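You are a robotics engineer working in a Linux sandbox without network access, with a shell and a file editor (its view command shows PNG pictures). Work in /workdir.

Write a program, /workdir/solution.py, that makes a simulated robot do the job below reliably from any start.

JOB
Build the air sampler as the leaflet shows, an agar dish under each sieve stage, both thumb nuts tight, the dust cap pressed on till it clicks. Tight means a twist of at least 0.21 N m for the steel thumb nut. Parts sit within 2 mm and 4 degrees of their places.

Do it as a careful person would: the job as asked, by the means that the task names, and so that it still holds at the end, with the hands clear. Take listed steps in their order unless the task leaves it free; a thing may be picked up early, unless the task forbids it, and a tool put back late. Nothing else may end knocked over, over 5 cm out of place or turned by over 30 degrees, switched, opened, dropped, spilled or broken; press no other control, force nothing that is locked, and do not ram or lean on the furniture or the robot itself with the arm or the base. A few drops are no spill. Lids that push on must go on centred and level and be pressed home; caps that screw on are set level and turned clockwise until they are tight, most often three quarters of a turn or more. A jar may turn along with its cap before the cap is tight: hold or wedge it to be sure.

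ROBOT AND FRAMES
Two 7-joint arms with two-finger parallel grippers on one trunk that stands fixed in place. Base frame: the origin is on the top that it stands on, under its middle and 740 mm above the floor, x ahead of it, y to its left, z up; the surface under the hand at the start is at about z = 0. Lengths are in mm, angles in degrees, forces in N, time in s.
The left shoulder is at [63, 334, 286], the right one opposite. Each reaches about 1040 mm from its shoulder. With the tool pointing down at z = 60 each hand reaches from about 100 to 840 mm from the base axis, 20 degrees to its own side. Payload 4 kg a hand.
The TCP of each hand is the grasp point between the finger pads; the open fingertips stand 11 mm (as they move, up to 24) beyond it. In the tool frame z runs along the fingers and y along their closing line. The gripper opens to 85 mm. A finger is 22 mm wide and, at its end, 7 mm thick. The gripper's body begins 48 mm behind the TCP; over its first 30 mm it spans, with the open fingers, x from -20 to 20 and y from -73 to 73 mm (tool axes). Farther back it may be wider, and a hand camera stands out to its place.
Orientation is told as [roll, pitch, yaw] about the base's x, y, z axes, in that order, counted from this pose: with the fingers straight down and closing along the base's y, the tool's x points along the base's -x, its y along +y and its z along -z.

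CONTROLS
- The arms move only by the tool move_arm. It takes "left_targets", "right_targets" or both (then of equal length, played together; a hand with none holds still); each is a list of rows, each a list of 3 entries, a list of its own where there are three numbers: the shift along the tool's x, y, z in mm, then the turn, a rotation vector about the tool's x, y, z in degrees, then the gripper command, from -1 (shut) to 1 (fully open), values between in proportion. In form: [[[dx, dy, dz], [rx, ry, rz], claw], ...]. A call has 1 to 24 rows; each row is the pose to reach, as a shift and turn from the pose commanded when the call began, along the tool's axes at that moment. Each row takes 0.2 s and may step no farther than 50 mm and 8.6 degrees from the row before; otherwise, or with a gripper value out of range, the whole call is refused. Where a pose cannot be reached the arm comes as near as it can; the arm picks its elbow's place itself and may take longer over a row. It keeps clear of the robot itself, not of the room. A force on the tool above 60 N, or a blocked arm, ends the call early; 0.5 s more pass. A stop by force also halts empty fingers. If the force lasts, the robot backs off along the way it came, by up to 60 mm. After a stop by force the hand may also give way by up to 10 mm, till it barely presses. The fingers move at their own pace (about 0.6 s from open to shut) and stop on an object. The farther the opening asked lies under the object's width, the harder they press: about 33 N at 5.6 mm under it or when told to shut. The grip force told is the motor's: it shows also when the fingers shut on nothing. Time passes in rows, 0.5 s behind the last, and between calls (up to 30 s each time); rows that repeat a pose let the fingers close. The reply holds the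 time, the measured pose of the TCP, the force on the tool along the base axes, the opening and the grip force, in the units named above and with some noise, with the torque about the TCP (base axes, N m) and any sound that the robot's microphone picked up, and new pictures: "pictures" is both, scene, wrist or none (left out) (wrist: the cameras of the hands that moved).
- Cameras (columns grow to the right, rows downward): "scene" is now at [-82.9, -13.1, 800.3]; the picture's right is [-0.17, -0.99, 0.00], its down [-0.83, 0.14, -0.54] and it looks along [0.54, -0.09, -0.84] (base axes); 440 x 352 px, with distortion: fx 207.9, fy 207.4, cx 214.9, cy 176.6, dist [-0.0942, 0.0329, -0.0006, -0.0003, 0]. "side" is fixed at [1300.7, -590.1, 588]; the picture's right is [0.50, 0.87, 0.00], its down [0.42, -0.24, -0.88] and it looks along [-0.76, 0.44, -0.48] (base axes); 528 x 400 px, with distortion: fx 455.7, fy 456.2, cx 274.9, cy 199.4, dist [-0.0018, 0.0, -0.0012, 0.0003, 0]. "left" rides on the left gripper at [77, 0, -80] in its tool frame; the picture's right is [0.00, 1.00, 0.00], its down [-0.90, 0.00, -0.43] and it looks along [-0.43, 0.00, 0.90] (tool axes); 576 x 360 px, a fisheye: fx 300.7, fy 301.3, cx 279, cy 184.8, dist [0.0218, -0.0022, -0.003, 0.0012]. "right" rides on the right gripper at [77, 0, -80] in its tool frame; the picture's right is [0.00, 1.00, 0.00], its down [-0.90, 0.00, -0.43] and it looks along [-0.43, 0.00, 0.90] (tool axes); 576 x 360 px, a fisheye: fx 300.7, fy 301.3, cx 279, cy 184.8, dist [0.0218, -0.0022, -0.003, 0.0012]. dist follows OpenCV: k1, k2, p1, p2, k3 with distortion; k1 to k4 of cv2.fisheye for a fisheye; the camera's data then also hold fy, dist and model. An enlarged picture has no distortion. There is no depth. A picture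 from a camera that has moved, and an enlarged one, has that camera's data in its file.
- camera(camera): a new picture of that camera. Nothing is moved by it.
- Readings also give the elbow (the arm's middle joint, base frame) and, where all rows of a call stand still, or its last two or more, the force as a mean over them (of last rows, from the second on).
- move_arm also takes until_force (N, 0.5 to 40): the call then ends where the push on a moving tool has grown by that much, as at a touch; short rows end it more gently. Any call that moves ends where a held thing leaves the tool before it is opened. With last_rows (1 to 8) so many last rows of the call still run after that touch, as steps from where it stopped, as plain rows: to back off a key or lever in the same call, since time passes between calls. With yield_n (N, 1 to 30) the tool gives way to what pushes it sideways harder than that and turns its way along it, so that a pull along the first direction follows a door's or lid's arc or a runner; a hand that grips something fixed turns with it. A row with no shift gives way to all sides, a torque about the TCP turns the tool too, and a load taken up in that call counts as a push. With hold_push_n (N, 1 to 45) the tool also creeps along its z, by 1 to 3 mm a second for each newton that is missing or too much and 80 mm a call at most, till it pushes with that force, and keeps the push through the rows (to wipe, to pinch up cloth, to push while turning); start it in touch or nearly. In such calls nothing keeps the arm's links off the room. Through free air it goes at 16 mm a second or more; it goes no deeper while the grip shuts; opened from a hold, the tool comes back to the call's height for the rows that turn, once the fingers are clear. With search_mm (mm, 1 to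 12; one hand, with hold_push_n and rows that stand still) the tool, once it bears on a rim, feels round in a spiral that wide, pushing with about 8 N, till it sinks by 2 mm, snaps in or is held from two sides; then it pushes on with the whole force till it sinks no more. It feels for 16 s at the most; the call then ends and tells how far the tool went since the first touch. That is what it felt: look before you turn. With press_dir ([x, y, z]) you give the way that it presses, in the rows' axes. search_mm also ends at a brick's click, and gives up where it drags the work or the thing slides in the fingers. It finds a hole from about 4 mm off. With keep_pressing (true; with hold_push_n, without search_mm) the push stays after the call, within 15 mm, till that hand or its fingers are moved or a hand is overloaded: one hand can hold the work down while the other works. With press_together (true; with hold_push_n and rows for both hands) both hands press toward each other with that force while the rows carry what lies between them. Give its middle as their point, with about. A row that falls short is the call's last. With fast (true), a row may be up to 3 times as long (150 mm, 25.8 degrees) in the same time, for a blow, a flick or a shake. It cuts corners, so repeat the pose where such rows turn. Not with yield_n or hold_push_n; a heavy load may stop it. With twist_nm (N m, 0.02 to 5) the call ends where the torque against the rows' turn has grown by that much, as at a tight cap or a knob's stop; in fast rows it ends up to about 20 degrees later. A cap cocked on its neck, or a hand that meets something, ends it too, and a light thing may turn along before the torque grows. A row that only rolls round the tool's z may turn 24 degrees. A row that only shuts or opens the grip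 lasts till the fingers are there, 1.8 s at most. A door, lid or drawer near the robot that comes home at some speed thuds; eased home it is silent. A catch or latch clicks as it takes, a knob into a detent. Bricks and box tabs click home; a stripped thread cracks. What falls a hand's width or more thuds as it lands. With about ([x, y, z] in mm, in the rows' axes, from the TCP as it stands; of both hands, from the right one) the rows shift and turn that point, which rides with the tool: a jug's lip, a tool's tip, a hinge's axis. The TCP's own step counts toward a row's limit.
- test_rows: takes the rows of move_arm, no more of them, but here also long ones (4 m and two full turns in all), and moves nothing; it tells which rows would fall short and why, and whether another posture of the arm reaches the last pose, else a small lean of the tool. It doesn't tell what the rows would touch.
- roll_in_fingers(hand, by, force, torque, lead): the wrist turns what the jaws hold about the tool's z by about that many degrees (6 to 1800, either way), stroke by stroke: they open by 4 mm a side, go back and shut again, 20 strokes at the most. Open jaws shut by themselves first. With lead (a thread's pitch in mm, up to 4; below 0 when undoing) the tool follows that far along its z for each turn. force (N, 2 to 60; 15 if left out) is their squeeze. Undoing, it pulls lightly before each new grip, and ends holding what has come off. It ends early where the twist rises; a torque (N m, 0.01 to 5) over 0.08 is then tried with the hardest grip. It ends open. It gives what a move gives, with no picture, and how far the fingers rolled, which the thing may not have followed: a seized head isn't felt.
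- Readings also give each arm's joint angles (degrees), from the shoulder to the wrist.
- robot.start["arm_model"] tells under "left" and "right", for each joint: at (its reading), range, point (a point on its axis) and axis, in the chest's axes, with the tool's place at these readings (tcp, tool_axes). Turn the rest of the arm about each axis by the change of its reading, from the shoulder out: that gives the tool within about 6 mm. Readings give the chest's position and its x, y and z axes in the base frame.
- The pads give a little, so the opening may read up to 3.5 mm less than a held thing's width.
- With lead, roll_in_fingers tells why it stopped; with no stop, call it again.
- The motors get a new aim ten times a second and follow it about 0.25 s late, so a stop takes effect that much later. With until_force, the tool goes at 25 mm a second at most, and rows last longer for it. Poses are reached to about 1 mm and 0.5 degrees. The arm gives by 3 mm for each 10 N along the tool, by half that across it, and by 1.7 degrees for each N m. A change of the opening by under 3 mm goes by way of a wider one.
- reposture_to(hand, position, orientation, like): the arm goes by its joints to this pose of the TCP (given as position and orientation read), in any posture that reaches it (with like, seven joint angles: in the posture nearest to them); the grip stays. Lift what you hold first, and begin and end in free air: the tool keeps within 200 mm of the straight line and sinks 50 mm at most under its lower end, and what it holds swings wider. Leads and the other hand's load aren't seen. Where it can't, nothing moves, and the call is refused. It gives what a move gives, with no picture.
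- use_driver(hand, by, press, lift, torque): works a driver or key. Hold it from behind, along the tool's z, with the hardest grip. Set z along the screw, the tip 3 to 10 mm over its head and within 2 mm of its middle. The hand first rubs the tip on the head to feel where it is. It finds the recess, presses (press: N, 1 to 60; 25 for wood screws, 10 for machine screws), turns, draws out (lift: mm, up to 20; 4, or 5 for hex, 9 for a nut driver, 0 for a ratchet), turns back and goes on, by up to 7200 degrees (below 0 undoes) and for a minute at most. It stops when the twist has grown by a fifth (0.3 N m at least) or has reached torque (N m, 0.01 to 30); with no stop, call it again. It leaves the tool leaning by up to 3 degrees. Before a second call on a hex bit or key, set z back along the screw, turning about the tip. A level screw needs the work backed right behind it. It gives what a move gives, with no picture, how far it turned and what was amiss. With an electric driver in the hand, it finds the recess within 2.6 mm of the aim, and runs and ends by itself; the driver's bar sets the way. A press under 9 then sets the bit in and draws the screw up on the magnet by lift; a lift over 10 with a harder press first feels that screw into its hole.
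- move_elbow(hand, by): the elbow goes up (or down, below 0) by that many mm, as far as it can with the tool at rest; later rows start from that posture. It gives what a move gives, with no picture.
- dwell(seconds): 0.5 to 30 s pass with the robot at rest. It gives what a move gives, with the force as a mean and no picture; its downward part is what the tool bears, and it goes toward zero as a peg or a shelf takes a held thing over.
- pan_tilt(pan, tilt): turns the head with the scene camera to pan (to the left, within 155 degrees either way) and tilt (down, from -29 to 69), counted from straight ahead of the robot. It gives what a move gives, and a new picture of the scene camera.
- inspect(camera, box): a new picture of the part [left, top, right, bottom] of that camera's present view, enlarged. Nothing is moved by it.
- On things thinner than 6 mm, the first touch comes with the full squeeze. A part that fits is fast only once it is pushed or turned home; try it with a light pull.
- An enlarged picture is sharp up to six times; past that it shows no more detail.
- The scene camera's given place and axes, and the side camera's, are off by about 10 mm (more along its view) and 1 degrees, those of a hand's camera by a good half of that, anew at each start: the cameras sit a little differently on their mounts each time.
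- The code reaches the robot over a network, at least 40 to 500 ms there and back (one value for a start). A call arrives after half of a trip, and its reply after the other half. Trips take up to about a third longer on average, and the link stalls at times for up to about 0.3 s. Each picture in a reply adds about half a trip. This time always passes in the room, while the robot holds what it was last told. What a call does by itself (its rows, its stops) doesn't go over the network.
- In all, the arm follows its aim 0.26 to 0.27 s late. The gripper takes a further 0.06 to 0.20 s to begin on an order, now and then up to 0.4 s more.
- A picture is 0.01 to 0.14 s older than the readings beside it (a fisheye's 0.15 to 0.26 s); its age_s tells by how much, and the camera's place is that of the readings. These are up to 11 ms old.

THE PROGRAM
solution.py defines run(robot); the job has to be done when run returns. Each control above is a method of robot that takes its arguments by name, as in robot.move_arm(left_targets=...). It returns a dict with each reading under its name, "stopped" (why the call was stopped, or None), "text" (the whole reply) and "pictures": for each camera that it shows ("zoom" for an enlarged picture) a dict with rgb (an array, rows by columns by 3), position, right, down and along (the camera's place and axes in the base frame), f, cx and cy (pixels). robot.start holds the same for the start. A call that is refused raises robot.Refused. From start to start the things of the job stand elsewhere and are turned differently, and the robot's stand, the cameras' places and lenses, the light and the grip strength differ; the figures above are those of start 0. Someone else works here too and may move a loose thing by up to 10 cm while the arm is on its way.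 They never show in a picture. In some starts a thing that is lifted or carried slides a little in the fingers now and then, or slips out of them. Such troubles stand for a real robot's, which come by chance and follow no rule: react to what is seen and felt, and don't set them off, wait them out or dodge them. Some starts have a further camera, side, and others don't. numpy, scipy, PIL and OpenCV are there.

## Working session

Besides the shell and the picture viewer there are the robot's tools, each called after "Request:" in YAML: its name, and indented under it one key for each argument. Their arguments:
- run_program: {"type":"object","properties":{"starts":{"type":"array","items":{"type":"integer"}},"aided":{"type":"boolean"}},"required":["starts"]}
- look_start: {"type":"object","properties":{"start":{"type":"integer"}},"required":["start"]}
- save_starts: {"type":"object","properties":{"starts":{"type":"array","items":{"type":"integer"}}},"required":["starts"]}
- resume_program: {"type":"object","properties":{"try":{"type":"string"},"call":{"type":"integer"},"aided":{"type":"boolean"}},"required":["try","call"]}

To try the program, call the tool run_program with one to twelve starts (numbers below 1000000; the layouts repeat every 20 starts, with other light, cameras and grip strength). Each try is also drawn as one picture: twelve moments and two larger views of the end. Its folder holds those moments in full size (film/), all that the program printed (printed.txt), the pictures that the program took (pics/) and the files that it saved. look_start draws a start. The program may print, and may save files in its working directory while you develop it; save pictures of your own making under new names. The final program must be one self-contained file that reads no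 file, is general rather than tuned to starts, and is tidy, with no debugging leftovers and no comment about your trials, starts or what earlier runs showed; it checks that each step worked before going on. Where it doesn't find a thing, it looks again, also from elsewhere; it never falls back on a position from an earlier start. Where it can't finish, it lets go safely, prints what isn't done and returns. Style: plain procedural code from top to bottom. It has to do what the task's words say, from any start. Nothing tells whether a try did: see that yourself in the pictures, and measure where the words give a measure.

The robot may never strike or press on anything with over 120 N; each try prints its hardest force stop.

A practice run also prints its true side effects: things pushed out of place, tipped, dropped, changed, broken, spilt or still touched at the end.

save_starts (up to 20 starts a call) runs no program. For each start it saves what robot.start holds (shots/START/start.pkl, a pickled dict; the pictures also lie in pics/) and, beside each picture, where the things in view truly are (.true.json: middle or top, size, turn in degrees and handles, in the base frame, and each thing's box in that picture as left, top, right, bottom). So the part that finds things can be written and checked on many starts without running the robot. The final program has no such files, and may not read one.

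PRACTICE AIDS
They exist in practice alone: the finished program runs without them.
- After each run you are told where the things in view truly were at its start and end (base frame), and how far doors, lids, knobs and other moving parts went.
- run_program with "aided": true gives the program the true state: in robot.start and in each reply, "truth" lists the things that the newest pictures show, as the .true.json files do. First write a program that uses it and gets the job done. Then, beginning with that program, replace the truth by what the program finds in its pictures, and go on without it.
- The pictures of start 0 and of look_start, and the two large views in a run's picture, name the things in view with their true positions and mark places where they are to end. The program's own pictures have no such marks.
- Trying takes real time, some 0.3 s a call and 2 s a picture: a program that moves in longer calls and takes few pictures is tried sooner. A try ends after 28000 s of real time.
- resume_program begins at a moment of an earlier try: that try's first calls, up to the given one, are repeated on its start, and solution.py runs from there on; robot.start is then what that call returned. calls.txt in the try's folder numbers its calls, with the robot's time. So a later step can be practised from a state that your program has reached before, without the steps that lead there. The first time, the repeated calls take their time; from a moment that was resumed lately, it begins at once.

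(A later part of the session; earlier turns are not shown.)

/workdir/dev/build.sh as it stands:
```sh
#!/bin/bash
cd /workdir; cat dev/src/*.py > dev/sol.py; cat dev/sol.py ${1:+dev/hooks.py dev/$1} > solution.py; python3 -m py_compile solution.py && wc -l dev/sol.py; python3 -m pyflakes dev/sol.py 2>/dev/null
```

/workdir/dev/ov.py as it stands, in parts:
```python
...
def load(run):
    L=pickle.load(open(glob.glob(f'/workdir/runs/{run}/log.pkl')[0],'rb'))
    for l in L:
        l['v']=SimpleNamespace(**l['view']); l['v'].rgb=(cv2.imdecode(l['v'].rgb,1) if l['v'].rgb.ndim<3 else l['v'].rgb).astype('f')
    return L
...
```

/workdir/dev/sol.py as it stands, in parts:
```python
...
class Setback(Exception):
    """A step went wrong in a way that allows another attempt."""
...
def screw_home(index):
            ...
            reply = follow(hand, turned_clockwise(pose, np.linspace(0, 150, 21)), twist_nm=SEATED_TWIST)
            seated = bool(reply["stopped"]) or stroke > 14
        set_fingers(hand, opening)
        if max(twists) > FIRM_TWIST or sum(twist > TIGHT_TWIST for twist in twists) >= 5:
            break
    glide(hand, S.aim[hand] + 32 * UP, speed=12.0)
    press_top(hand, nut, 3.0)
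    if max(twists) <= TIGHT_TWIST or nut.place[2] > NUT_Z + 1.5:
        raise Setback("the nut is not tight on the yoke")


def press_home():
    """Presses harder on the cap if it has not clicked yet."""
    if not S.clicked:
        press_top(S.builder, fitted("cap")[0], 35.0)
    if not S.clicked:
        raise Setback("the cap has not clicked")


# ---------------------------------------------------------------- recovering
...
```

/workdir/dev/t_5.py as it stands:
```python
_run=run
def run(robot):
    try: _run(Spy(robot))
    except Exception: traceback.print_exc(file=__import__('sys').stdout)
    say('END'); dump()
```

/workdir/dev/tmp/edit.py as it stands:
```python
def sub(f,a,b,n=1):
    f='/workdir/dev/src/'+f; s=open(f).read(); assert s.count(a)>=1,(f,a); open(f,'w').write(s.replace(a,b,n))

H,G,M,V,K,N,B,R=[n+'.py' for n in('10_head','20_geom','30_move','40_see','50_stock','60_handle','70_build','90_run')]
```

```bash
cd /workdir/dev/tmp; cat > v18.py <<'EOF'
import pickle,glob,re,numpy as np,sys
np.set_printoptions(suppress=True,linewidth=220,precision=2)
for run in sys.argv[1:]:
    f=f'/workdir/runs/{run}/calls.pkl'
    C={c[0]:c for c in pickle.load(open(f,'rb'))}; txt=open(f.replace('calls.pkl','printed.txt')).read()
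    ends=[(int(n),float(t),float(a),float(g)) for n,t,a,g in re.findall(r'#(\d+) t\d+ TIGHTEN ([\d.]+) turned ([\d.]+) grip ([\d.]+)',txt)]
    print(run)
    for n,t,a,g in ends:
        k=int(round(a/3)); h='left' if 'left_targets' in C[n][2] else 'right'
        T=np.array([C[i][3][h+'_torque'][2] for i in range(n-k+1,n+1)])
        print(n,g,(T*100).round().astype(int))
EOF
python v18.py 031_start104 031_start111 031_start101 031_start105; ls ../../runs | head -80 | tr '\n' ' '; grep -h -o "grip [0-9.]*" ../../runs/0[23]*/printed.txt | sort | awk '{print int($2)}' | uniq | tr '\n' ' '
```

```text
031_start104
446 21.9 [12  9  6 -3  6 12 13 21 29 21 18 20 14 14 14  7  3  2 21 13]
469 21.8 [18 19 19 15 14 12  7  2 18 19 21 20 19 12  4  9  2 -1 13 22]
492 21.5 [29 19 18 15 15 11  3  5  6 25 25 20 20 14 11  9 10 -1 -8 21]
515 22.0 [28 20 19 12  7 15  7  1  0 15 21 21 24 24 13  8  7 -4 -3 13]
538 21.9 [26 27 21 15 13 11  4  8 -1  8 14 20 22 15 17 15 -1  7 -2  4]
625 21.7 [ 9  9  6  6 -5 15 16 21 15 28 17  9 14 13 10  8  6  0 15 19]
648 22.2 [23 18 15 10 15 11  9 -2  6 22 25 17 20 14 11  8 11 -2  5 17]
671 21.6 [23 19 15 19 16 13  4 -2  3 15 22 20 22 11 14 13  8  2 -2  7]
694 21.9 [23 23 23 20 13 20  8  2  4  8 23 21 20 13 10 15  9  2  6  5]
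717 21.7 [19 28 16 21 18 12  7  5  4 -3 19 27 27 22 11 17 10  3  5 -2]
748 21.8 [25 25 22 15 21  8 10  4  2  2 23 26 26 19 18 12  3 10  4  4]
771 21.1 [15 28 22 23 18 14 10  7  6  5 21 21 22 16 15 12 14  9  6  1]
794 21.8 [16 30 27 24 17 10 15 11  4  0 15 20 23 19 20 13 13  6  4 -4]
817 21.6 [16 22 18 18 16 15 14  8  6  2 12 19 21 20 16 12 10  8  4 -5]
840 21.9 [ 11  28  25  20  15  13  15  10   4 -10  12  16  29  15  18  18  11   8   6   4]
031_start111
430 24.6 [ 8 13 13 21 21 25 22 17 18 16  5  4  7 -6 23 26 31 10 25 17]
450 24.5 [14 14 10  1 14 24 30 21 25 23 13  9 11  1  7 20 36]
537 24.8 [ 7 15  5  9 10  3 16 19 16 19 21 20 21 25 10  9  7  7  2 25]
560 24.7 [21 29 21 22 11 12  9  5 -2 18 27 22 22 21 13 15 16 10 -9 15]
583 25.0 [ 14  24  26  18  17  15  13   8   8   4  16  28  19  15  14   7  18   8   1 -11]
606 24.8 [16 29 32 20 15 16 10 12  7 -3 11 28 25 24 24 11  8  7  0  0]
629 25.1 [15 24 30 24 22 24 18 10  8  4 -1 22 26 23 27 22 10 14 15  4]
661 25.0 [16 14  3 10  2 17 19 22 19 19 20 13  8  4 -3 17 31 25  2 21]
684 24.9 [21 17 13  9  1 10 16 24  9 18 18 21  8  8 -4 -4 25 30 30 20]
695 24.5 [18 16 -2  0  1  4 16 34]
031_start101
527 32.6 [11  8  5  7  8 21 20 24 31 28 26 22 24 16 15  6  7  3 22 37]
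602 32.7 [ 2  9  8 14 12 23 18 41]
614 32.6 [34]
031_start105
461 45.2 [15 14 17 26 26 21  0 24 32 25 48]
534 44.5 [12 23 22 15 30 47]
547 45.0 [32 46]
002_start0 003_start0 004_start0 005_start0 005_start18 005_start4 006_start18 007_start1 007_start13 007_start15 007_start16 007_start18 007_start5 007_start7 007_start9 008_start0 009_start0 009_start15 010_start0 011_start15 012_start15 013_start0 013_start15 014_start15 014_start9 015_start21 015_start22 015_start23 015_start24 015_start26 015_start27 015_start31 015_start38 016_start22 016_start23 017_start22 017_start23 017_start25 017_start27 017_start28 017_start29 017_start30 017_start32 017_start33 017_start34 018_start37 018_start39 018_start41 018_start42 018_start43 018_start46 018_start47 018_start48 018_start50 018_start53 018_start55 018_start58 019_start39 020_start39 021_start41 022_start39 023_start39 024_start39 025_start22 025_start43 026_start43 027_start39 028_start41 028_start53 028_start55 028_start58 028_start62 028_start63 028_start66 028_start67 028_start68 028_start73 028_start77 028_start78 029_start53 20 21 22 23 24 25 26 29 30 31 32 33 34 35 36 37 38 39 40 41 42 43 44 45 
```

```bash
cd /workdir/dev/tmp; cat > e46.py <<'EOF'
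from edit import *
sub(B,'''        raise Setback("the nut is not tight on the yoke")
''','''        raise Setback("the nut is not tight on the yoke")
    print(f"nut {index + 1} is tight: it bears {max(twists):.2f} N m")
''')
sub(B,'''        raise Setback("the cap has not clicked")
''','''        raise Setback("the cap has not clicked")
    print("the cap has clicked")
''')
EOF
python e46.py; cd ..; ./build.sh t_5.py
```

```text
1969 dev/sol.py
```

Request:
run_program:
  starts: [158,149,150,151,152,154,155,156,159,161,167,173]
  aided: true

```text
start 158: the program ran to its end; ended at 501 s after 213 calls; force stops 0; side effects: none; picture: runs/035_start158/film.png
truly, at the start (base frame, mm): agar dish middle [392.0, -40.0, 7.0], turned 143.0 degrees; blue sieve stage middle [362.0, -338.0, 13.0], turned -25.0 degrees; agar dish middle [358.0, 360.0, 7.0], turned -73.0 degrees; green sieve stage middle [78.0, -151.0, 13.0], turned 51.0 degrees; agar dish middle [308.0, 211.0, 7.0], turned 169.0 degrees; yellow sieve stage middle [233.0, -279.0, 13.0], turned -112.0 degrees; agar dish middle [323.0, 72.0, 7.0], turned -31.0 degrees; orange sieve stage middle [242.0, 87.0, 13.0], turned 158.0 degrees; agar dish middle [170.0, 390.0, 7.0], turned 112.0 degrees; red sieve stage middle [353.0, -234.0, 13.0], turned 20.0 degrees; inlet cone middle [271.0, -93.0, 28.0], turned 58.0 degrees; black yoke middle [126.0, 135.0, 5.0], turned 114.0 degrees; steel thumb nut middle [119.0, -4.0, 8.0], turned 1.0 degrees; steel thumb nut middle [5.0, 192.0, 8.0], turned 50.0 degrees; white dust cap middle [365.0, 160.0, 8.0], turned -115.0 degrees
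truly, at the end (base frame, mm): agar dish middle [184.0, -50.0, 58.0], turned 143.0 degrees; blue sieve stage middle [185.0, -50.0, 43.0], turned -9.0 degrees; agar dish middle [358.0, 360.0, 7.0], turned -73.0 degrees; green sieve stage middle [184.0, -50.0, 64.0], turned 151.0 degrees; agar dish middle [184.0, -51.0, 79.0], turned 148.0 degrees; yellow sieve stage middle [184.0, -51.0, 85.0], turned -92.0 degrees; agar dish middle [185.0, -49.0, 37.0], turned -41.0 degrees; orange sieve stage middle [242.0, 87.0, 13.0], turned 158.0 degrees; agar dish middle [170.0, 390.0, 7.0], turned 112.0 degrees; red sieve stage middle [353.0, -234.0, 13.0], turned 20.0 degrees; inlet cone middle [271.0, -93.0, 28.0], turned 58.0 degrees; black yoke middle [126.0, 135.0, 5.0], turned 114.0 degrees; steel thumb nut middle [119.0, -4.0, 8.0], turned 1.0 degrees; steel thumb nut middle [5.0, 192.0, 8.0], turned 50.0 degrees; white dust cap middle [365.0, 160.0, 8.0], turned -115.0 degrees
it the red, fit the cone, move what the yoke would hem in, fit the yoke, fit the nut, fit the nut, tighten nut 1, tighten nut 2, tighten nut 1, fit the cap, press the cap till it clicks
#210 t498 CHECKPOINT RECOVER
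the right hand fell short of its goal
#211 t499 CHECKPOINT RECOVER
#211 t499 CHECKPOINT RECOVER
the right hand fell short of its goal
#212 t500 CHECKPOINT RECOVER
#212 t500 CHECKPOINT RECOVER
the right hand fell short of its goal
Not done: park the hands
#213 t501 END
cpu 47 rss 409

start 149: the program ran to its end; ended at 1810 s after 921 calls; force stops 0; side effects: none; picture: runs/035_start149/film.png
truly, at the start (base frame, mm): agar dish middle [665.0, -161.0, 7.0], turned 98.0 degrees; blue sieve stage middle [88.0, -197.0, 13.0], turned -100.0 degrees; agar dish middle [915.0, -323.0, 7.0], turned -160.0 degrees; green sieve stage middle [386.0, -186.0, 13.0], turned 43.0 degrees; agar dish middle [620.0, -290.0, 7.0], turned -54.0 degrees; yellow sieve stage middle [238.0, -131.0, 13.0], turned 101.0 degrees; agar dish middle [506.0, -330.0, 7.0], turned 171.0 degrees; orange sieve stage middle [642.0, -87.0, 13.0], turned -161.0 degrees; agar dish middle [504.0, -44.0, 7.0], turned 129.0 degrees; red sieve stage middle [224.0, -246.0, 13.0], turned -162.0 degrees; inlet cone middle [416.0, -300.0, 28.0], turned 147.0 degrees; black yoke middle [910.0, -197.0, 5.0], turned -173.0 degrees; steel thumb nut middle [501.0, -254.0, 8.0], turned -82.0 degrees; steel thumb nut middle [771.0, -355.0, 8.0], turned 79.0 degrees; white dust cap middle [735.0, -43.0, 8.0], turned 178.0 degrees; sampler leaflet middle [634.0, 154.0, 133.0], turned 0.0 degrees
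truly, at the end (base frame, mm): agar dish middle [550.0, -185.0, 37.0], turned 135.0 degrees; blue sieve stage middle [550.0, -185.0, 43.0], turned 156.0 degrees; agar dish middle [551.0, -184.0, 121.0], turned -63.0 degrees; green sieve stage middle [550.0, -185.0, 64.0], turned 33.0 degrees; agar dish middle [551.0, -185.0, 58.0], turned 46.0 degrees; yellow sieve stage middle [550.0, -185.0, 85.0], turned 91.0 degrees; agar dish middle [550.0, -184.0, 100.0], turned -108.0 degrees; orange sieve stage middle [550.0, -185.0, 106.0], turned -172.0 degrees; agar dish middle [550.0, -184.0, 79.0], turned 139.0 degrees; red sieve stage middle [550.0, -185.0, 127.0], turned -156.0 degrees; inlet cone middle [550.0, -184.0, 163.0], turned -174.0 degrees; black yoke middle [551.0, -185.0, 171.0], turned -180.0 degrees; steel thumb nut middle [615.0, -185.0, 183.0], turned 100.0 degrees; steel thumb nut middle [485.0, -185.0, 183.0], turned 176.0 degrees; white dust cap middle [550.0, -184.0, 187.0], turned -167.0 degrees
0.56 true- [-0.76 -0.5   0.11  1.  ]
#909 t1787 settle err [-0.21  0.03  1.59 -0.03  0.  ]
   #910 t1791.9 move_arm {'until_force': 17.0} stop:  p [551.8, -182.6, 206.4] F [-2.2, -1.8, 11.8] T [-0.01, 0.09, 0.01] w 23.5 {'heard': 'snap'}
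#913 t1795 pressed True True off [ 0.57  0.27 -0.81]
#916 t1798 locate cap True [ 550.97 -183.47  179.     40.  ] sup 0.69 true- [-0.97 -0.53  0.    0.  ]
#916 t1798 CHECKPOINT cap
the cap has clicked
#916 t1798 CHECKPOINT RECOVER
#921 t1810 END
cpu 67 rss 363

start 150: the program ran to its end; ended at 1818 s after 962 calls; force stops 0; side effects: none; picture: runs/035_start150/film.png
truly, at the start (base frame, mm): agar dish middle [850.0, -303.0, 7.0], turned 121.0 degrees; blue sieve stage middle [244.0, -364.0, 13.0], turned -166.0 degrees; agar dish middle [470.0, -81.0, 7.0], turned 160.0 degrees; green sieve stage middle [435.0, 20.0, 13.0], turned 122.0 degrees; agar dish middle [594.0, -276.0, 7.0], turned -8.0 degrees; yellow sieve stage middle [125.0, -210.0, 13.0], turned 92.0 degrees; agar dish middle [841.0, -85.0, 7.0], turned -34.0 degrees; orange sieve stage middle [287.0, -259.0, 13.0], turned -104.0 degrees; agar dish middle [705.0, -288.0, 7.0], turned 113.0 degrees; red sieve stage middle [466.0, -335.0, 13.0], turned 83.0 degrees; inlet cone middle [335.0, -365.0, 28.0], turned 97.0 degrees; black yoke middle [700.0, -55.0, 5.0], turned -61.0 degrees; steel thumb nut middle [679.0, -371.0, 8.0], turned -41.0 degrees; steel thumb nut middle [537.0, 42.0, 8.0], turned 30.0 degrees; white dust cap middle [572.0, -144.0, 8.0], turned -124.0 degrees; sampler leaflet middle [465.0, 201.0, 133.0], turned 3.0 degrees
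truly, at the end (base frame, mm): agar dish middle [450.0, -186.0, 121.0], turned 159.0 degrees; blue sieve stage middle [449.0, -185.0, 43.0], turned 26.0 degrees; agar dish middle [451.0, -185.0, 37.0], turned 140.0 degrees; green sieve stage middle [449.0, -185.0, 64.0], turned 112.0 degrees; agar dish middle [450.0, -185.0, 58.0], turned 22.0 degrees; yellow sieve stage middle [449.0, -186.0, 85.0], turned 73.0 degrees; agar dish middle [449.0, -186.0, 100.0], turned 25.0 degrees; orange sieve stage middle [450.0, -186.0, 106.0], turned 38.0 degrees; agar dish middle [449.0, -185.0, 79.0], turned 154.0 degrees; red sieve stage middle [450.0, -187.0, 127.0], turned 123.0 degrees; inlet cone middle [450.0, -186.0, 163.0], turned 148.0 degrees; black yoke middle [451.0, -185.0, 171.0], turned 0.0 degrees; steel thumb nut middle [385.0, -185.0, 183.0], turned 60.0 degrees; steel thumb nut middle [515.0, -185.0, 183.0], turned 170.0 degrees; white dust cap middle [450.0, -186.0, 187.0], turned -83.0 degrees; sampler leaflet middle [465.0, 201.0, 133.0], turned 3.0 degrees
0.51 true- [-0.69  0.16 -0.2   0.  ]
#951 t1797 settle err [-0.21 -0.11 -0.7  -0.03  0.  ]
   #952 t1801.9 move_arm {'until_force': 17.0} stop:  p [451.6, -185.0, 203.7] F [-2.3, -0.4, 13.6] T [0.02, 0.07, -0.04] w 23.5 {'heard': 'snap'}
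#954 t1804 pressed True True off [ 0.69  1.06 -2.2 ]
#957 t1807 locate cap True [ 451.23 -186.99  179.     40.  ] sup 0.66 true- [-1.23  0.99  0.    0.  ]
#957 t1807 CHECKPOINT cap
the cap has clicked
#957 t1807 CHECKPOINT RECOVER
#962 t1818 END
cpu 68 rss 364

start 151: the program ran to its end; ended at 1354 s after 605 calls; force stops 0; side effects: none; picture: runs/035_start151/film.png
truly, at the start (base frame, mm): agar dish middle [771.0, -352.0, 7.0], turned -47.0 degrees; blue sieve stage middle [401.0, -325.0, 13.0], turned 132.0 degrees; agar dish middle [507.0, -306.0, 7.0], turned -20.0 degrees; green sieve stage middle [229.0, -256.0, 13.0], turned -7.0 degrees; agar dish middle [670.0, -183.0, 7.0], turned 24.0 degrees; yellow sieve stage middle [314.0, -156.0, 13.0], turned -5.0 degrees; agar dish middle [585.0, -86.0, 7.0], turned 153.0 degrees; orange sieve stage middle [496.0, -73.0, 13.0], turned -83.0 degrees; agar dish middle [986.0, -218.0, 7.0], turned 131.0 degrees; red sieve stage middle [318.0, -336.0, 13.0], turned 97.0 degrees; inlet cone middle [709.0, -270.0, 28.0], turned 138.0 degrees; black yoke middle [831.0, -94.0, 5.0], turned 95.0 degrees; steel thumb nut middle [568.0, -16.0, 8.0], turned -9.0 degrees; steel thumb nut middle [639.0, -371.0, 8.0], turned -156.0 degrees; white dust cap middle [650.0, -124.0, 8.0], turned 31.0 degrees; sampler leaflet middle [422.0, 161.0, 133.0], turned -3.0 degrees
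truly, at the end (base frame, mm): agar dish middle [501.0, -185.0, 100.0], turned -7.0 degrees; blue sieve stage middle [500.0, -185.0, 43.0], turned 171.0 degrees; agar dish middle [501.0, -185.0, 37.0], turned 20.0 degrees; green sieve stage middle [500.0, -185.0, 64.0], turned 15.0 degrees; agar dish middle [500.0, -185.0, 79.0], turned 104.0 degrees; yellow sieve stage middle [500.0, -185.0, 85.0], turned 5.0 degrees; agar dish middle [500.0, -185.0, 58.0], turned 133.0 degrees; orange sieve stage middle [500.0, -186.0, 106.0], turned -113.0 degrees; agar dish middle [500.0, -185.0, 121.0], turned -108.0 degrees; red sieve stage middle [500.0, -185.0, 127.0], turned 138.0 degrees; inlet cone middle [500.0, -185.0, 163.0], turned 168.0 degrees; black yoke middle [499.0, -185.0, 171.0], turned 1.0 degrees; steel thumb nut middle [565.0, -185.0, 183.0], turned 45.0 degrees; steel thumb nut middle [435.0, -185.0, 183.0], turned -57.0 degrees; white dust cap middle [500.0, -185.0, 187.0], turned 49.0 degrees; sampler leaflet middle [422.0, 161.0, 133.0], turned -3.0 degrees
4  0.3  -0.22 -0.1 ]
   #597 t1339.8 move_arm {'until_force': 17.0} stop: stopped in row 21 (right hand): the force on the tool changed by as much as p [500.6, -184.7, 206.5] F [-0.1, 0.1, 0.5] T [0.02, 0.01, 0.0] w 23.6 {'heard': 'snap'}
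#597 t1340 pressed True True off [-0.09  0.64  0.2 ]
#600 t1343 locate cap True [ 501.1  -186.29  179.     39.6 ] sup 0.7 true- [-1.1   1.29  0.    0.  ]
#600 t1343 CHECKPOINT cap
the cap has clicked
#600 t1343 CHECKPOINT RECOVER
#605 t1354 END
cpu 63 rss 364

start 152: the program ran to its end; ended at 1373 s after 606 calls; force stops 0; side effects: none; picture: runs/035_start152/film.png
truly, at the start (base frame, mm): agar dish middle [443.0, -289.0, 7.0], turned -131.0 degrees; blue sieve stage middle [268.0, -250.0, 13.0], turned -36.0 degrees; agar dish middle [516.0, -295.0, 7.0], turned 101.0 degrees; green sieve stage middle [363.0, -261.0, 13.0], turned -83.0 degrees; agar dish middle [903.0, -284.0, 7.0], turned -87.0 degrees; yellow sieve stage middle [189.0, -336.0, 13.0], turned -98.0 degrees; agar dish middle [680.0, -126.0, 7.0], turned -77.0 degrees; orange sieve stage middle [162.0, -159.0, 13.0], turned 14.0 degrees; agar dish middle [775.0, -196.0, 7.0], turned -162.0 degrees; red sieve stage middle [417.0, -411.0, 13.0], turned -52.0 degrees; inlet cone middle [641.0, -320.0, 28.0], turned -152.0 degrees; black yoke middle [808.0, -31.0, 5.0], turned 21.0 degrees; steel thumb nut middle [555.0, -109.0, 8.0], turned 57.0 degrees; steel thumb nut middle [589.0, -47.0, 8.0], turned 2.0 degrees; white dust cap middle [999.0, -297.0, 8.0], turned -87.0 degrees; sampler leaflet middle [527.0, 195.0, 133.0], turned 18.0 degrees
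truly, at the end (base frame, mm): agar dish middle [551.0, -185.0, 79.0], turned -20.0 degrees; blue sieve stage middle [550.0, -185.0, 43.0], turned -163.0 degrees; agar dish middle [549.0, -185.0, 37.0], turned 101.0 degrees; green sieve stage middle [550.0, -185.0, 64.0], turned -58.0 degrees; agar dish middle [550.0, -185.0, 121.0], turned -47.0 degrees; yellow sieve stage middle [550.0, -185.0, 85.0], turned -28.0 degrees; agar dish middle [551.0, -185.0, 58.0], turned -58.0 degrees; orange sieve stage middle [550.0, -185.0, 106.0], turned 116.0 degrees; agar dish middle [551.0, -185.0, 100.0], turned -129.0 degrees; red sieve stage middle [551.0, -185.0, 127.0], turned 3.0 degrees; inlet cone middle [550.0, -185.0, 163.0], turned -111.0 degrees; black yoke middle [549.0, -186.0, 171.0], turned 0.0 degrees; steel thumb nut middle [615.0, -185.0, 183.0], turned 66.0 degrees; steel thumb nut middle [485.0, -185.0, 183.0], turned 74.0 degrees; white dust cap middle [550.0, -185.0, 187.0], turned 41.0 degrees; sampler leaflet middle [527.0, 195.0, 133.0], turned 18.0 degrees
0.1] sup 0.53 true- [1.56 1.05 1.9  1.  ]
#594 t1351 settle err [-0.2   0.31  1.    0.05  0.1 ]
   #595 t1355.6 move_arm {'until_force': 17.0} stop:  p [549.1, -185.6, 204.3] F [-6.9, -1.6, 13.1] T [-0.08, 0.2, 0.03] w 22.7 {'heard': 'snap'}
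#598 t1358 pressed True True off [-1.28  0.14 -1.7 ]
#601 t1362 locate cap True [ 549.34 -185.02  179.     40.1 ] sup 0.68 true- [0.66 0.02 0.   0.  ]
#601 t1362 CHECKPOINT cap
the cap has clicked
#601 t1362 CHECKPOINT RECOVER
#606 t1373 END
cpu 90 rss 364

start 154: the program ran to its end; ended at 1391 s after 600 calls; force stops 0; side effects: none; picture: runs/035_start154/film.png
truly, at the start (base frame, mm): agar dish middle [733.0, -284.0, 7.0], turned 95.0 degrees; blue sieve stage middle [359.0, -262.0, 13.0], turned -168.0 degrees; agar dish middle [893.0, -158.0, 7.0], turned -89.0 degrees; green sieve stage middle [286.0, -351.0, 13.0], turned 21.0 degrees; agar dish middle [824.0, -82.0, 7.0], turned -1.0 degrees; yellow sieve stage middle [169.0, -260.0, 13.0], turned -90.0 degrees; agar dish middle [579.0, -281.0, 7.0], turned 128.0 degrees; orange sieve stage middle [480.0, -353.0, 13.0], turned 111.0 degrees; agar dish middle [542.0, -104.0, 7.0], turned 36.0 degrees; red sieve stage middle [208.0, -119.0, 13.0], turned -164.0 degrees; inlet cone middle [756.0, -169.0, 28.0], turned 29.0 degrees; black yoke middle [764.0, 36.0, 5.0], turned -69.0 degrees; steel thumb nut middle [899.0, -273.0, 8.0], turned 134.0 degrees; steel thumb nut middle [631.0, -351.0, 8.0], turned 149.0 degrees; white dust cap middle [656.0, -263.0, 8.0], turned 70.0 degrees; sampler leaflet middle [420.0, 84.0, 133.0], turned -6.0 degrees
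truly, at the end (base frame, mm): agar dish middle [551.0, -185.0, 79.0], turned 135.0 degrees; blue sieve stage middle [550.0, -185.0, 43.0], turned -137.0 degrees; agar dish middle [550.0, -186.0, 121.0], turned -59.0 degrees; green sieve stage middle [550.0, -185.0, 64.0], turned -173.0 degrees; agar dish middle [550.0, -186.0, 100.0], turned 15.0 degrees; yellow sieve stage middle [550.0, -186.0, 85.0], turned -84.0 degrees; agar dish middle [551.0, -184.0, 58.0], turned -111.0 degrees; orange sieve stage middle [550.0, -186.0, 106.0], turned 150.0 degrees; agar dish middle [550.0, -185.0, 37.0], turned -14.0 degrees; red sieve stage middle [550.0, -186.0, 127.0], turned -173.0 degrees; inlet cone middle [550.0, -186.0, 163.0], turned 60.0 degrees; black yoke middle [551.0, -185.0, 171.0], turned -180.0 degrees; steel thumb nut middle [485.0, -185.0, 183.0], turned -127.0 degrees; steel thumb nut middle [615.0, -185.0, 183.0], turned -120.0 degrees; white dust cap middle [550.0, -186.0, 187.0], turned 150.0 degrees; sampler leaflet middle [420.0, 84.0, 133.0], turned -6.0 degrees
up 0.46 true- [-0.86 -0.67 -0.8   0.  ]
#588 t1368 settle err [-0.16 -0.07 -0.6  -0.13 -0.1 ]
   #589 t1372.7 move_arm {'until_force': 17.0} stop:  p [551.4, -184.8, 207.6] F [-2.6, 0.5, 15.0] T [-0.06, 0.1, 0.0] w 22.8 {'heard': 'snap'}
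#592 t1376 pressed True True off [-0.09  0.83  0.1 ]
#595 t1379 locate cap True [ 551.13 -185.32  179.     40.  ] sup 0.66 true- [-1.13 -0.68  0.    0.  ]
#595 t1379 CHECKPOINT cap
the cap has clicked
#595 t1379 CHECKPOINT RECOVER
#600 t1391 END
cpu 66 rss 364

start 155: the program ran to its end; ended at 1368 s after 579 calls; force stops 0; side effects: none; picture: runs/035_start155/film.png
truly, at the start (base frame, mm): agar dish middle [290.0, -350.0, 7.0], turned -149.0 degrees; blue sieve stage middle [151.0, -170.0, 13.0], turned -164.0 degrees; agar dish middle [324.0, -187.0, 7.0], turned 41.0 degrees; green sieve stage middle [396.0, 4.0, 13.0], turned 62.0 degrees; agar dish middle [587.0, -362.0, 7.0], turned -125.0 degrees; yellow sieve stage middle [33.0, -165.0, 13.0], turned -19.0 degrees; agar dish middle [365.0, -89.0, 7.0], turned 156.0 degrees; orange sieve stage middle [123.0, -64.0, 13.0], turned 123.0 degrees; agar dish middle [630.0, -211.0, 7.0], turned 39.0 degrees; red sieve stage middle [194.0, -346.0, 13.0], turned -54.0 degrees; inlet cone middle [532.0, -64.0, 28.0], turned 123.0 degrees; black yoke middle [667.0, -106.0, 5.0], turned 154.0 degrees; steel thumb nut middle [764.0, -364.0, 8.0], turned 22.0 degrees; steel thumb nut middle [867.0, -337.0, 8.0], turned -119.0 degrees; white dust cap middle [404.0, -323.0, 8.0], turned -18.0 degrees; sampler leaflet middle [473.0, 201.0, 133.0], turned 14.0 degrees
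truly, at the end (base frame, mm): agar dish middle [449.0, -185.0, 121.0], turned 132.0 degrees; blue sieve stage middle [449.0, -186.0, 43.0], turned -179.0 degrees; agar dish middle [450.0, -185.0, 37.0], turned -69.0 degrees; green sieve stage middle [449.0, -186.0, 64.0], turned 42.0 degrees; agar dish middle [449.0, -186.0, 100.0], turned -85.0 degrees; yellow sieve stage middle [449.0, -186.0, 85.0], turned -33.0 degrees; agar dish middle [449.0, -185.0, 58.0], turned 117.0 degrees; orange sieve stage middle [449.0, -186.0, 106.0], turned 69.0 degrees; agar dish middle [449.0, -186.0, 79.0], turned 70.0 degrees; red sieve stage middle [450.0, -186.0, 127.0], turned -3.0 degrees; inlet cone middle [449.0, -186.0, 163.0], turned 134.0 degrees; black yoke middle [450.0, -185.0, 171.0], turned -180.0 degrees; steel thumb nut middle [385.0, -185.0, 183.0], turned 122.0 degrees; steel thumb nut middle [515.0, -185.0, 183.0], turned -23.0 degrees; white dust cap middle [449.0, -186.0, 187.0], turned 3.0 degrees; sampler leaflet middle [473.0, 201.0, 133.0], turned 14.0 degrees
-0.3   0.11  0.  ]
   #571 t1353.5 move_arm {'until_force': 17.0} stop: stopped in row 21 (right hand): the force on the tool changed by as much as p [448.7, -187.4, 205.2] F [0.4, -0.1, 0.3] T [0.02, 0.0, -0.01] w 22.8 {'heard': 'snap'}
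#571 t1354 pressed True True off [ 0.19  0.19 -0.6 ]
#574 t1356 locate cap True [ 448.85 -185.9   179.     40.3 ] sup 0.72 true- [ 0.15 -0.1   0.    0.  ]
#574 t1356 CHECKPOINT cap
the cap has clicked
#574 t1356 CHECKPOINT RECOVER
#579 t1368 END
cpu 63 rss 391

start 156: the program ran to its end; ended at 2157 s after 994 calls; force stops 0; side effects: none; picture: runs/035_start156/film.png
truly, at the start (base frame, mm): agar dish middle [870.0, -135.0, 7.0], turned 35.0 degrees; blue sieve stage middle [263.0, -378.0, 13.0], turned 82.0 degrees; agar dish middle [863.0, -266.0, 7.0], turned -23.0 degrees; green sieve stage middle [180.0, -207.0, 13.0], turned 27.0 degrees; agar dish middle [551.0, -294.0, 7.0], turned -47.0 degrees; yellow sieve stage middle [263.0, -296.0, 13.0], turned -77.0 degrees; agar dish middle [631.0, -336.0, 7.0], turned 12.0 degrees; orange sieve stage middle [622.0, -93.0, 13.0], turned -171.0 degrees; agar dish middle [544.0, -358.0, 7.0], turned 85.0 degrees; red sieve stage middle [245.0, -8.0, 13.0], turned -76.0 degrees; inlet cone middle [419.0, -195.0, 28.0], turned 179.0 degrees; black yoke middle [1013.0, -294.0, 5.0], turned 12.0 degrees; steel thumb nut middle [728.0, -207.0, 8.0], turned 20.0 degrees; steel thumb nut middle [780.0, -273.0, 8.0], turned -23.0 degrees; white dust cap middle [794.0, -77.0, 8.0], turned 98.0 degrees; sampler leaflet middle [558.0, 164.0, 133.0], turned 13.0 degrees
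truly, at the end (base frame, mm): agar dish middle [551.0, -185.0, 121.0], turned 66.0 degrees; blue sieve stage middle [550.0, -185.0, 43.0], turned 7.0 degrees; agar dish middle [551.0, -185.0, 100.0], turned 18.0 degrees; green sieve stage middle [550.0, -185.0, 64.0], turned 14.0 degrees; agar dish middle [550.0, -186.0, 37.0], turned 4.0 degrees; yellow sieve stage middle [550.0, -185.0, 85.0], turned 74.0 degrees; agar dish middle [550.0, -184.0, 58.0], turned 52.0 degrees; orange sieve stage middle [551.0, -185.0, 106.0], turned 149.0 degrees; agar dish middle [550.0, -185.0, 79.0], turned 124.0 degrees; red sieve stage middle [550.0, -185.0, 127.0], turned -96.0 degrees; inlet cone middle [550.0, -185.0, 163.0], turned 178.0 degrees; black yoke middle [549.0, -184.0, 171.0], turned 0.0 degrees; steel thumb nut middle [615.0, -185.0, 183.0], turned 97.0 degrees; steel thumb nut middle [485.0, -185.0, 183.0], turned 74.0 degrees; white dust cap middle [550.0, -185.0, 187.0], turned 112.0 degrees; sampler leaflet middle [558.0, 164.0, 133.0], turned 13.0 degrees
1] sup 0.53 true- [-0.58 -0.48  0.65  0.  ]
#982 t2132 settle err [ 0.38  0.44 -0.05 -0.2   0.  ]
   #983 t2136.9 move_arm {'until_force': 17.0} stop:  p [550.3, -184.6, 206.3] F [-6.4, -2.5, 15.0] T [-0.13, 0.17, -0.02] w 22.7 {'heard': 'snap'}
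#986 t2141 pressed True True off [-0.69  0.54 -0.35]
#989 t2144 locate cap True [ 550.4 -184.4  179.    40. ] sup 0.68 true- [-0.4 -0.6  0.   0. ]
#989 t2144 CHECKPOINT cap
the cap has clicked
#989 t2144 CHECKPOINT RECOVER
#994 t2157 END
cpu 98 rss 364

start 159: the program ran to its end; ended at 1789 s after 858 calls; force stops 0; side effects: none; picture: runs/035_start159/film.png
truly, at the start (base frame, mm): agar dish middle [734.0, -51.0, 7.0], turned -42.0 degrees; blue sieve stage middle [183.0, -209.0, 13.0], turned 81.0 degrees; agar dish middle [739.0, -358.0, 7.0], turned 148.0 degrees; green sieve stage middle [95.0, -233.0, 13.0], turned 111.0 degrees; agar dish middle [548.0, -300.0, 7.0], turned 129.0 degrees; yellow sieve stage middle [247.0, 22.0, 13.0], turned 18.0 degrees; agar dish middle [758.0, -279.0, 7.0], turned 159.0 degrees; orange sieve stage middle [216.0, -379.0, 13.0], turned 80.0 degrees; agar dish middle [416.0, -357.0, 7.0], turned 107.0 degrees; red sieve stage middle [285.0, -139.0, 13.0], turned -149.0 degrees; inlet cone middle [532.0, -53.0, 28.0], turned -38.0 degrees; black yoke middle [646.0, -180.0, 5.0], turned 25.0 degrees; steel thumb nut middle [656.0, -283.0, 8.0], turned 68.0 degrees; steel thumb nut middle [812.0, -64.0, 8.0], turned -129.0 degrees; white dust cap middle [859.0, -268.0, 8.0], turned 59.0 degrees; sampler leaflet middle [524.0, 185.0, 133.0], turned -8.0 degrees
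truly, at the end (base frame, mm): agar dish middle [450.0, -185.0, 79.0], turned -22.0 degrees; blue sieve stage middle [450.0, -186.0, 43.0], turned 82.0 degrees; agar dish middle [449.0, -186.0, 121.0], turned -172.0 degrees; green sieve stage middle [450.0, -186.0, 64.0], turned 97.0 degrees; agar dish middle [450.0, -186.0, 37.0], turned 169.0 degrees; yellow sieve stage middle [450.0, -186.0, 85.0], turned 12.0 degrees; agar dish middle [450.0, -185.0, 100.0], turned 180.0 degrees; orange sieve stage middle [450.0, -186.0, 106.0], turned 138.0 degrees; agar dish middle [450.0, -185.0, 58.0], turned 147.0 degrees; red sieve stage middle [450.0, -186.0, 127.0], turned -149.0 degrees; inlet cone middle [450.0, -186.0, 163.0], turned -28.0 degrees; black yoke middle [450.0, -186.0, 171.0], turned 0.0 degrees; steel thumb nut middle [515.0, -185.0, 183.0], turned 160.0 degrees; steel thumb nut middle [385.0, -185.0, 183.0], turned -46.0 degrees; white dust cap middle [450.0, -186.0, 187.0], turned 101.0 degrees; sampler leaflet middle [524.0, 185.0, 133.0], turned -8.0 degrees
1] sup 0.56 true- [0.77 0.19 0.73 0.  ]
#847 t1765 settle err [ 0.09 -0.25 -0.13  0.26  0.2 ]
   #848 t1770.3 move_arm {'until_force': 17.0} stop:  p [450.0, -186.0, 204.8] F [-2.2, -0.6, 14.4] T [-0.01, 0.01, -0.05] w 23.5 {'heard': 'snap'}
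#850 t1773 pressed True True off [ 0.08 -0.22 -2.13]
#853 t1776 locate cap True [ 449.08 -186.02  179.     40.1 ] sup 0.66 true- [0.92 0.02 0.   0.  ]
#853 t1776 CHECKPOINT cap
the cap has clicked
#853 t1776 CHECKPOINT RECOVER
#858 t1789 END
cpu 63 rss 388

start 161: the program ran to its end; ended at 1306 s after 466 calls; force stops 1, the hardest at 60 N; side effects: as inlet on the floor; picture: runs/035_start161/film.png
truly, at the start (base frame, mm): agar dish middle [363.0, 75.0, 7.0], turned -43.0 degrees; blue sieve stage middle [320.0, -4.0, 13.0], turned -147.0 degrees; agar dish middle [267.0, 181.0, 7.0], turned 97.0 degrees; green sieve stage middle [56.0, 211.0, 13.0], turned 31.0 degrees; agar dish middle [225.0, 380.0, 7.0], turned 91.0 degrees; yellow sieve stage middle [237.0, -330.0, 13.0], turned -53.0 degrees; agar dish middle [208.0, 479.0, 7.0], turned 54.0 degrees; orange sieve stage middle [343.0, -232.0, 13.0], turned -94.0 degrees; agar dish middle [365.0, 401.0, 7.0], turned 85.0 degrees; red sieve stage middle [157.0, -238.0, 13.0], turned -29.0 degrees; inlet cone middle [299.0, 373.0, 28.0], turned -180.0 degrees; black yoke middle [127.0, -89.0, 5.0], turned 152.0 degrees; steel thumb nut middle [106.0, 96.0, 8.0], turned 73.0 degrees; steel thumb nut middle [284.0, 79.0, 8.0], turned -21.0 degrees; white dust cap middle [139.0, 206.0, 8.0], turned -135.0 degrees
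truly, at the end (base frame, mm): agar dish middle [186.0, 50.0, 58.0], turned -43.0 degrees; blue sieve stage middle [185.0, 50.0, 43.0], turned -147.0 degrees; agar dish middle [185.0, 51.0, 37.0], turned 92.0 degrees; green sieve stage middle [185.0, 50.0, 64.0], turned 56.0 degrees; agar dish middle [185.0, 50.0, 79.0], turned 3.0 degrees; yellow sieve stage middle [185.0, 49.0, 85.0], turned -34.0 degrees; agar dish middle [185.0, 50.0, 121.0], turned -48.0 degrees; orange sieve stage middle [185.0, 50.0, 106.0], turned -65.0 degrees; agar dish middle [185.0, 49.0, 100.0], turned 24.0 degrees; red sieve stage middle [185.0, 50.0, 127.0], turned -84.0 degrees; inlet cone middle [312.0, -337.0, -722.0], turned 4.0 degrees; black yoke middle [127.0, -89.0, 5.0], turned 152.0 degrees; steel thumb nut middle [106.0, 96.0, 8.0], turned 73.0 degrees; steel thumb nut middle [284.0, 79.0, 8.0], turned -21.0 degrees; white dust cap middle [139.0, 206.0, 8.0], turned -135.0 degrees
  24.] open 70 skew 0  merit 32.4
   #462 TRUTH NEW sealed agar carton [-284.0, 476.0, 34.0] tilt 0
the left hand fell short of its goal
Not done (too many setbacks): fit the cone, move what the yoke would hem in, fit the yoke, fit the nut, fit the nut, tighten nut 1, tighten nut 2, tighten nut 1, fit the cap, press the cap till it clicks
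#462 t1291 CHECKPOINT RECOVER
the left hand fell short of its goal
#464 t1296 CHECKPOINT RECOVER
#464 t1296 CHECKPOINT RECOVER
#466 t1306 END
cpu 219 rss 603

start 167: the program ran to its end; ended at 1950 s after 934 calls; force stops 0; side effects: none; picture: runs/035_start167/film.png
truly, at the start (base frame, mm): agar dish middle [384.0, -64.0, 7.0], turned 138.0 degrees; blue sieve stage middle [247.0, -342.0, 13.0], turned -104.0 degrees; agar dish middle [316.0, -39.0, 7.0], turned -110.0 degrees; green sieve stage middle [355.0, -294.0, 13.0], turned -34.0 degrees; agar dish middle [267.0, 249.0, 7.0], turned 67.0 degrees; yellow sieve stage middle [258.0, -114.0, 13.0], turned 105.0 degrees; agar dish middle [260.0, 142.0, 7.0], turned 151.0 degrees; orange sieve stage middle [84.0, -136.0, 13.0], turned -3.0 degrees; agar dish middle [144.0, 518.0, 7.0], turned -166.0 degrees; red sieve stage middle [158.0, -232.0, 13.0], turned -5.0 degrees; inlet cone middle [365.0, 414.0, 28.0], turned -163.0 degrees; black yoke middle [59.0, 151.0, 5.0], turned -142.0 degrees; steel thumb nut middle [280.0, 438.0, 8.0], turned 153.0 degrees; steel thumb nut middle [172.0, 266.0, 8.0], turned 128.0 degrees; white dust cap middle [367.0, 149.0, 8.0], turned -128.0 degrees
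truly, at the end (base frame, mm): agar dish middle [185.0, 51.0, 121.0], turned 150.0 degrees; blue sieve stage middle [185.0, 50.0, 43.0], turned -63.0 degrees; agar dish middle [186.0, 50.0, 58.0], turned -79.0 degrees; green sieve stage middle [186.0, 50.0, 64.0], turned 7.0 degrees; agar dish middle [186.0, 51.0, 79.0], turned 48.0 degrees; yellow sieve stage middle [185.0, 50.0, 85.0], turned 107.0 degrees; agar dish middle [185.0, 50.0, 37.0], turned -180.0 degrees; orange sieve stage middle [185.0, 50.0, 106.0], turned 30.0 degrees; agar dish middle [185.0, 51.0, 100.0], turned -43.0 degrees; red sieve stage middle [185.0, 50.0, 127.0], turned -55.0 degrees; inlet cone middle [185.0, 50.0, 163.0], turned 128.0 degrees; black yoke middle [185.0, 51.0, 171.0], turned -90.0 degrees; steel thumb nut middle [185.0, 115.0, 183.0], turned -130.0 degrees; steel thumb nut middle [185.0, -15.0, 183.0], turned -96.0 degrees; white dust cap middle [185.0, 50.0, 187.0], turned -131.0 degrees
 sup 0.53 true- [-1.31  0.14  0.3   0.  ]
#925 t1933 settle err [-0.01  0.25  0.5  -0.3   0.  ]
   #926 t1937.9 move_arm {'until_force': 17.0} stop:  p [186.3, 52.0, 204.4] F [0.3, -3.3, 13.5] T [-0.07, -0.01, -0.01] w 22.9 {'heard': 'snap'}
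#928 t1940 pressed True True off [ 0.73  0.97 -2.  ]
#931 t1943 locate cap True [186.34  49.6  179.    50.2 ] sup 0.71 true- [-1.34  0.4   0.    0.  ]
#931 t1943 CHECKPOINT cap
the cap has clicked
#931 t1943 CHECKPOINT RECOVER
#933 t1950 END
cpu 75 rss 410

start 173: the program ran to its end; ended at 1800 s after 793 calls; force stops 0; side effects: none; picture: runs/035_start173/film.png
truly, at the start (base frame, mm): agar dish middle [133.0, -5.0, 7.0], turned -136.0 degrees; blue sieve stage middle [319.0, -345.0, 13.0], turned -151.0 degrees; agar dish middle [305.0, -180.0, 7.0], turned -125.0 degrees; green sieve stage middle [101.0, -209.0, 13.0], turned -143.0 degrees; agar dish middle [183.0, 260.0, 7.0], turned 158.0 degrees; yellow sieve stage middle [143.0, -567.0, 13.0], turned -42.0 degrees; agar dish middle [168.0, 343.0, 7.0], turned 118.0 degrees; orange sieve stage middle [165.0, -353.0, 13.0], turned 145.0 degrees; agar dish middle [173.0, 68.0, 7.0], turned 153.0 degrees; red sieve stage middle [243.0, -467.0, 13.0], turned 147.0 degrees; inlet cone middle [390.0, -148.0, 28.0], turned -104.0 degrees; black yoke middle [40.0, 162.0, 5.0], turned 69.0 degrees; steel thumb nut middle [339.0, -75.0, 8.0], turned -154.0 degrees; steel thumb nut middle [274.0, -73.0, 8.0], turned -43.0 degrees; white dust cap middle [320.0, 80.0, 8.0], turned -62.0 degrees
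truly, at the end (base frame, mm): agar dish middle [185.0, -150.0, 58.0], turned -37.0 degrees; blue sieve stage middle [185.0, -150.0, 43.0], turned -170.0 degrees; agar dish middle [185.0, -150.0, 37.0], turned 141.0 degrees; green sieve stage middle [185.0, -150.0, 64.0], turned 131.0 degrees; agar dish middle [185.0, -151.0, 100.0], turned -141.0 degrees; yellow sieve stage middle [185.0, -150.0, 85.0], turned -171.0 degrees; agar dish middle [185.0, -151.0, 121.0], turned -169.0 degrees; orange sieve stage middle [185.0, -150.0, 106.0], turned 90.0 degrees; agar dish middle [186.0, -150.0, 79.0], turned 173.0 degrees; red sieve stage middle [185.0, -150.0, 127.0], turned 136.0 degrees; inlet cone middle [186.0, -151.0, 163.0], turned -95.0 degrees; black yoke middle [185.0, -151.0, 171.0], turned -90.0 degrees; steel thumb nut middle [185.0, -215.0, 183.0], turned -179.0 degrees; steel thumb nut middle [185.0, -85.0, 183.0], turned -38.0 degrees; white dust cap middle [186.0, -151.0, 187.0], turned -73.0 degrees
0.1] sup 0.58 true- [0.87 0.66 1.16 0.  ]
#784 t1783 settle err [ 0.14 -0.38 -0.36 -0.02  0.1 ]
   #785 t1787.6 move_arm {'until_force': 17.0} stop:  p [185.5, -151.2, 206.6] F [-0.9, 2.6, 14.1] T [0.08, 0.09, 0.02] w 24.4 {'heard': 'snap'}
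#788 t1791 pressed True True off [ 0.1  -0.59 -0.76]
#791 t1793 locate cap True [ 185.47 -151.47  179.    -50.  ] sup 0.65 true- [0.53 0.47 0.   0.  ]
#791 t1793 CHECKPOINT cap
the cap has clicked
#791 t1793 CHECKPOINT RECOVER
#793 t1800 END
cpu 122 rss 534
```

```bash
cd /workdir/dev; cat tmp/calls.py; grep -n -E "^[a-zA-Z]|APPROACH|UNFLIP|RECOVER" ../runs/035_start158/printed.txt | cut -c1-150 | head -24; python tmp/calls.py 035_start158 196 206 | cut -c1-420
```

```text
import pickle,sys,numpy as np
np.set_printoptions(suppress=True,linewidth=220,precision=1)
C=pickle.load(open(f'/workdir/runs/{sys.argv[1]}/calls.pkl','rb'))
a,b=int(sys.argv[2]),int(sys.argv[3])
for n,k,arg,o in C:
    if a<=n<=b and k!='inspect':
        h=arg.get('hand') or ('left' if 'left_targets' in arg else 'right')
        rows=arg.get(h+'_targets')
        print(n,k[:5],h[0],(len(rows),np.array(rows[-1][0]),np.array(rows[-1][1]),round(rows[-1][2],2)) if rows else '',{x[:6]:y for x,y in arg.items() if 'targets' not in x and x!='hand'} or '',(o['stopped'] or '')[:30],o[h+'_position'],o[h+'_orientation'],'F',o[h+'_contact_force'],o[h+'_gripper_width'],*( [o[h+'_joint angles']] if len(sys.argv)>4 else []))
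23:#71 t201 UNFLIP right [ 272. -583.  420.  -50.    0.] [57.7, -2.6, 107.2, 85.1, 2.6, 94.2, -0.2]
24:#73 t208 APPROACH dish  left [323.  74.  30. 330.   0.] open 51 skew 0  merit 40.1
37:#94 t253 APPROACH blue  left [ 362. -338.   26.  290.    8.] open 70 skew 0  merit 40.7
45:#106 t277 APPROACH blue  left [350.  50.  24. 320.   0.] open 70 skew 0  merit 40.8
57:#125 t319 APPROACH dish  left [392. -40.  30. 310.   0.] open 51 skew 0  merit 40.9
70:#144 t356 APPROACH green  left [  77. -151.   24.  210.    0.] open 70 skew 0  merit 37.3
82:#164 t401 APPROACH dish  left [308. 209.  30. 330.   0.] open 51 skew 0  merit 40.8
94:#180 t431 APPROACH yellow  left [ 233. -278.   24.  290.    0.] open 70 skew 0  merit 40.8
106:the right hand fell short of its goal
107:#203 t490 CHECKPOINT RECOVER
108:the right hand fell short of its goal
109:#204 t491 CHECKPOINT RECOVER
110:the right hand fell short of its goal
111:#205 t492 CHECKPOINT RECOVER
112:the right hand fell short of its goal
113:#206 t494 CHECKPOINT RECOVER
114:the right hand fell short of its goal
115:#207 t495 CHECKPOINT RECOVER
116:the right hand fell short of its goal
117:#208 t496 CHECKPOINT RECOVER
118:the right hand fell short of its goal
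119:#209 t497 CHECKPOINT RECOVER
120:the right hand fell short of its goal
121:Not done (too many setbacks): fit the dish, fit the orange, fit the dish, fit the red, fit the cone, move what the yoke would hem in, fit the yoke
196 move_ l (23, array([ 0.1, -0.1, 21.6]), array([-0.1, -0. ,  0. ]), -1.0) {'until_': np.float64(9.0)} stopped in row 22 (left hand): [184.7, -50.7, 96.2] [0.1, -0.1, 129.9] F [0.4, -0.2, 1.4] 53.8
197 move_ l (3, array([0., 0., 0.]), array([ 0.1, -0. , -0. ]), 0.6)   [185.7, -50.8, 97.1] [0.1, -0.1, 129.9] F [-0.8, -0.2, 0.9] 67.9
198 move_ l (5, array([ -0.1,   0. , -38. ]), array([0., 0., 0.]), 0.6)   [182.6, -50.1, 134.1] [0.1, -0.1, 129.9] F [-0.4, -0.6, 0.3] 67.9
200 move_ l (24, array([-358.9, -449.1, -285.6]), array([ -0. ,   0.1, -89.9]), 0.6)   [298.1, 510.0, 419.0] [0.1, 0.2, -140.5] F [0.8, 0.0, -0.3] 67.9
201 move_ l (4, array([-14.9, -63.6,   0. ]), array([ -0. ,   0. , -10.2]), 0.6)   [246.5, 550.7, 419.6] [0.2, 0.2, -129.8] F [0.2, 0.7, 0.0] 67.9
202 move_ r (24, array([-211.4, -563.6,  269.8]), array([  10.2,    6.6, -114.4]), 1.0)   [540.1, -29.3, 150.9] [0.0, 10.2, -115.5] F [0.5, 0.3, -0.7] 85.2
203 move_ r (17, array([ 203.5, -485.1,   44.3]), array([ 14.8,   5.2, -63.6]), 1.0)   [528.2, 14.1, 150.9] [0.3, 10.8, -109.3] F [0.8, 1.4, 0.3] 85.2
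204 move_ r (24, array([-558.3,  -61.6, -380.8]), array([-11.2,  -6.9, 116.3]), 1.0)   [528.6, 13.7, 152.4] [0.2, 10.8, -109.3] F [0.0, 0.0, 0.2] 85.2
205 move_ r (15, array([ 216.7, -434.6,   50. ]), array([ 13.9,   4.8, -57.7]), 1.0)   [528.2, 14.6, 152.3] [0.0, 11.2, -109.4] F [0.1, -0.6, -0.3] 85.2
206 move_ r (24, array([-540.5,  -34.8, -379.9]), array([-11.7,  -6.9, 109.1]), 1.0)   [533.2, 12.4, 197.0] [0.0, 11.2, -110.0] F [-0.4, -0.2, -0.6] 85.2
```

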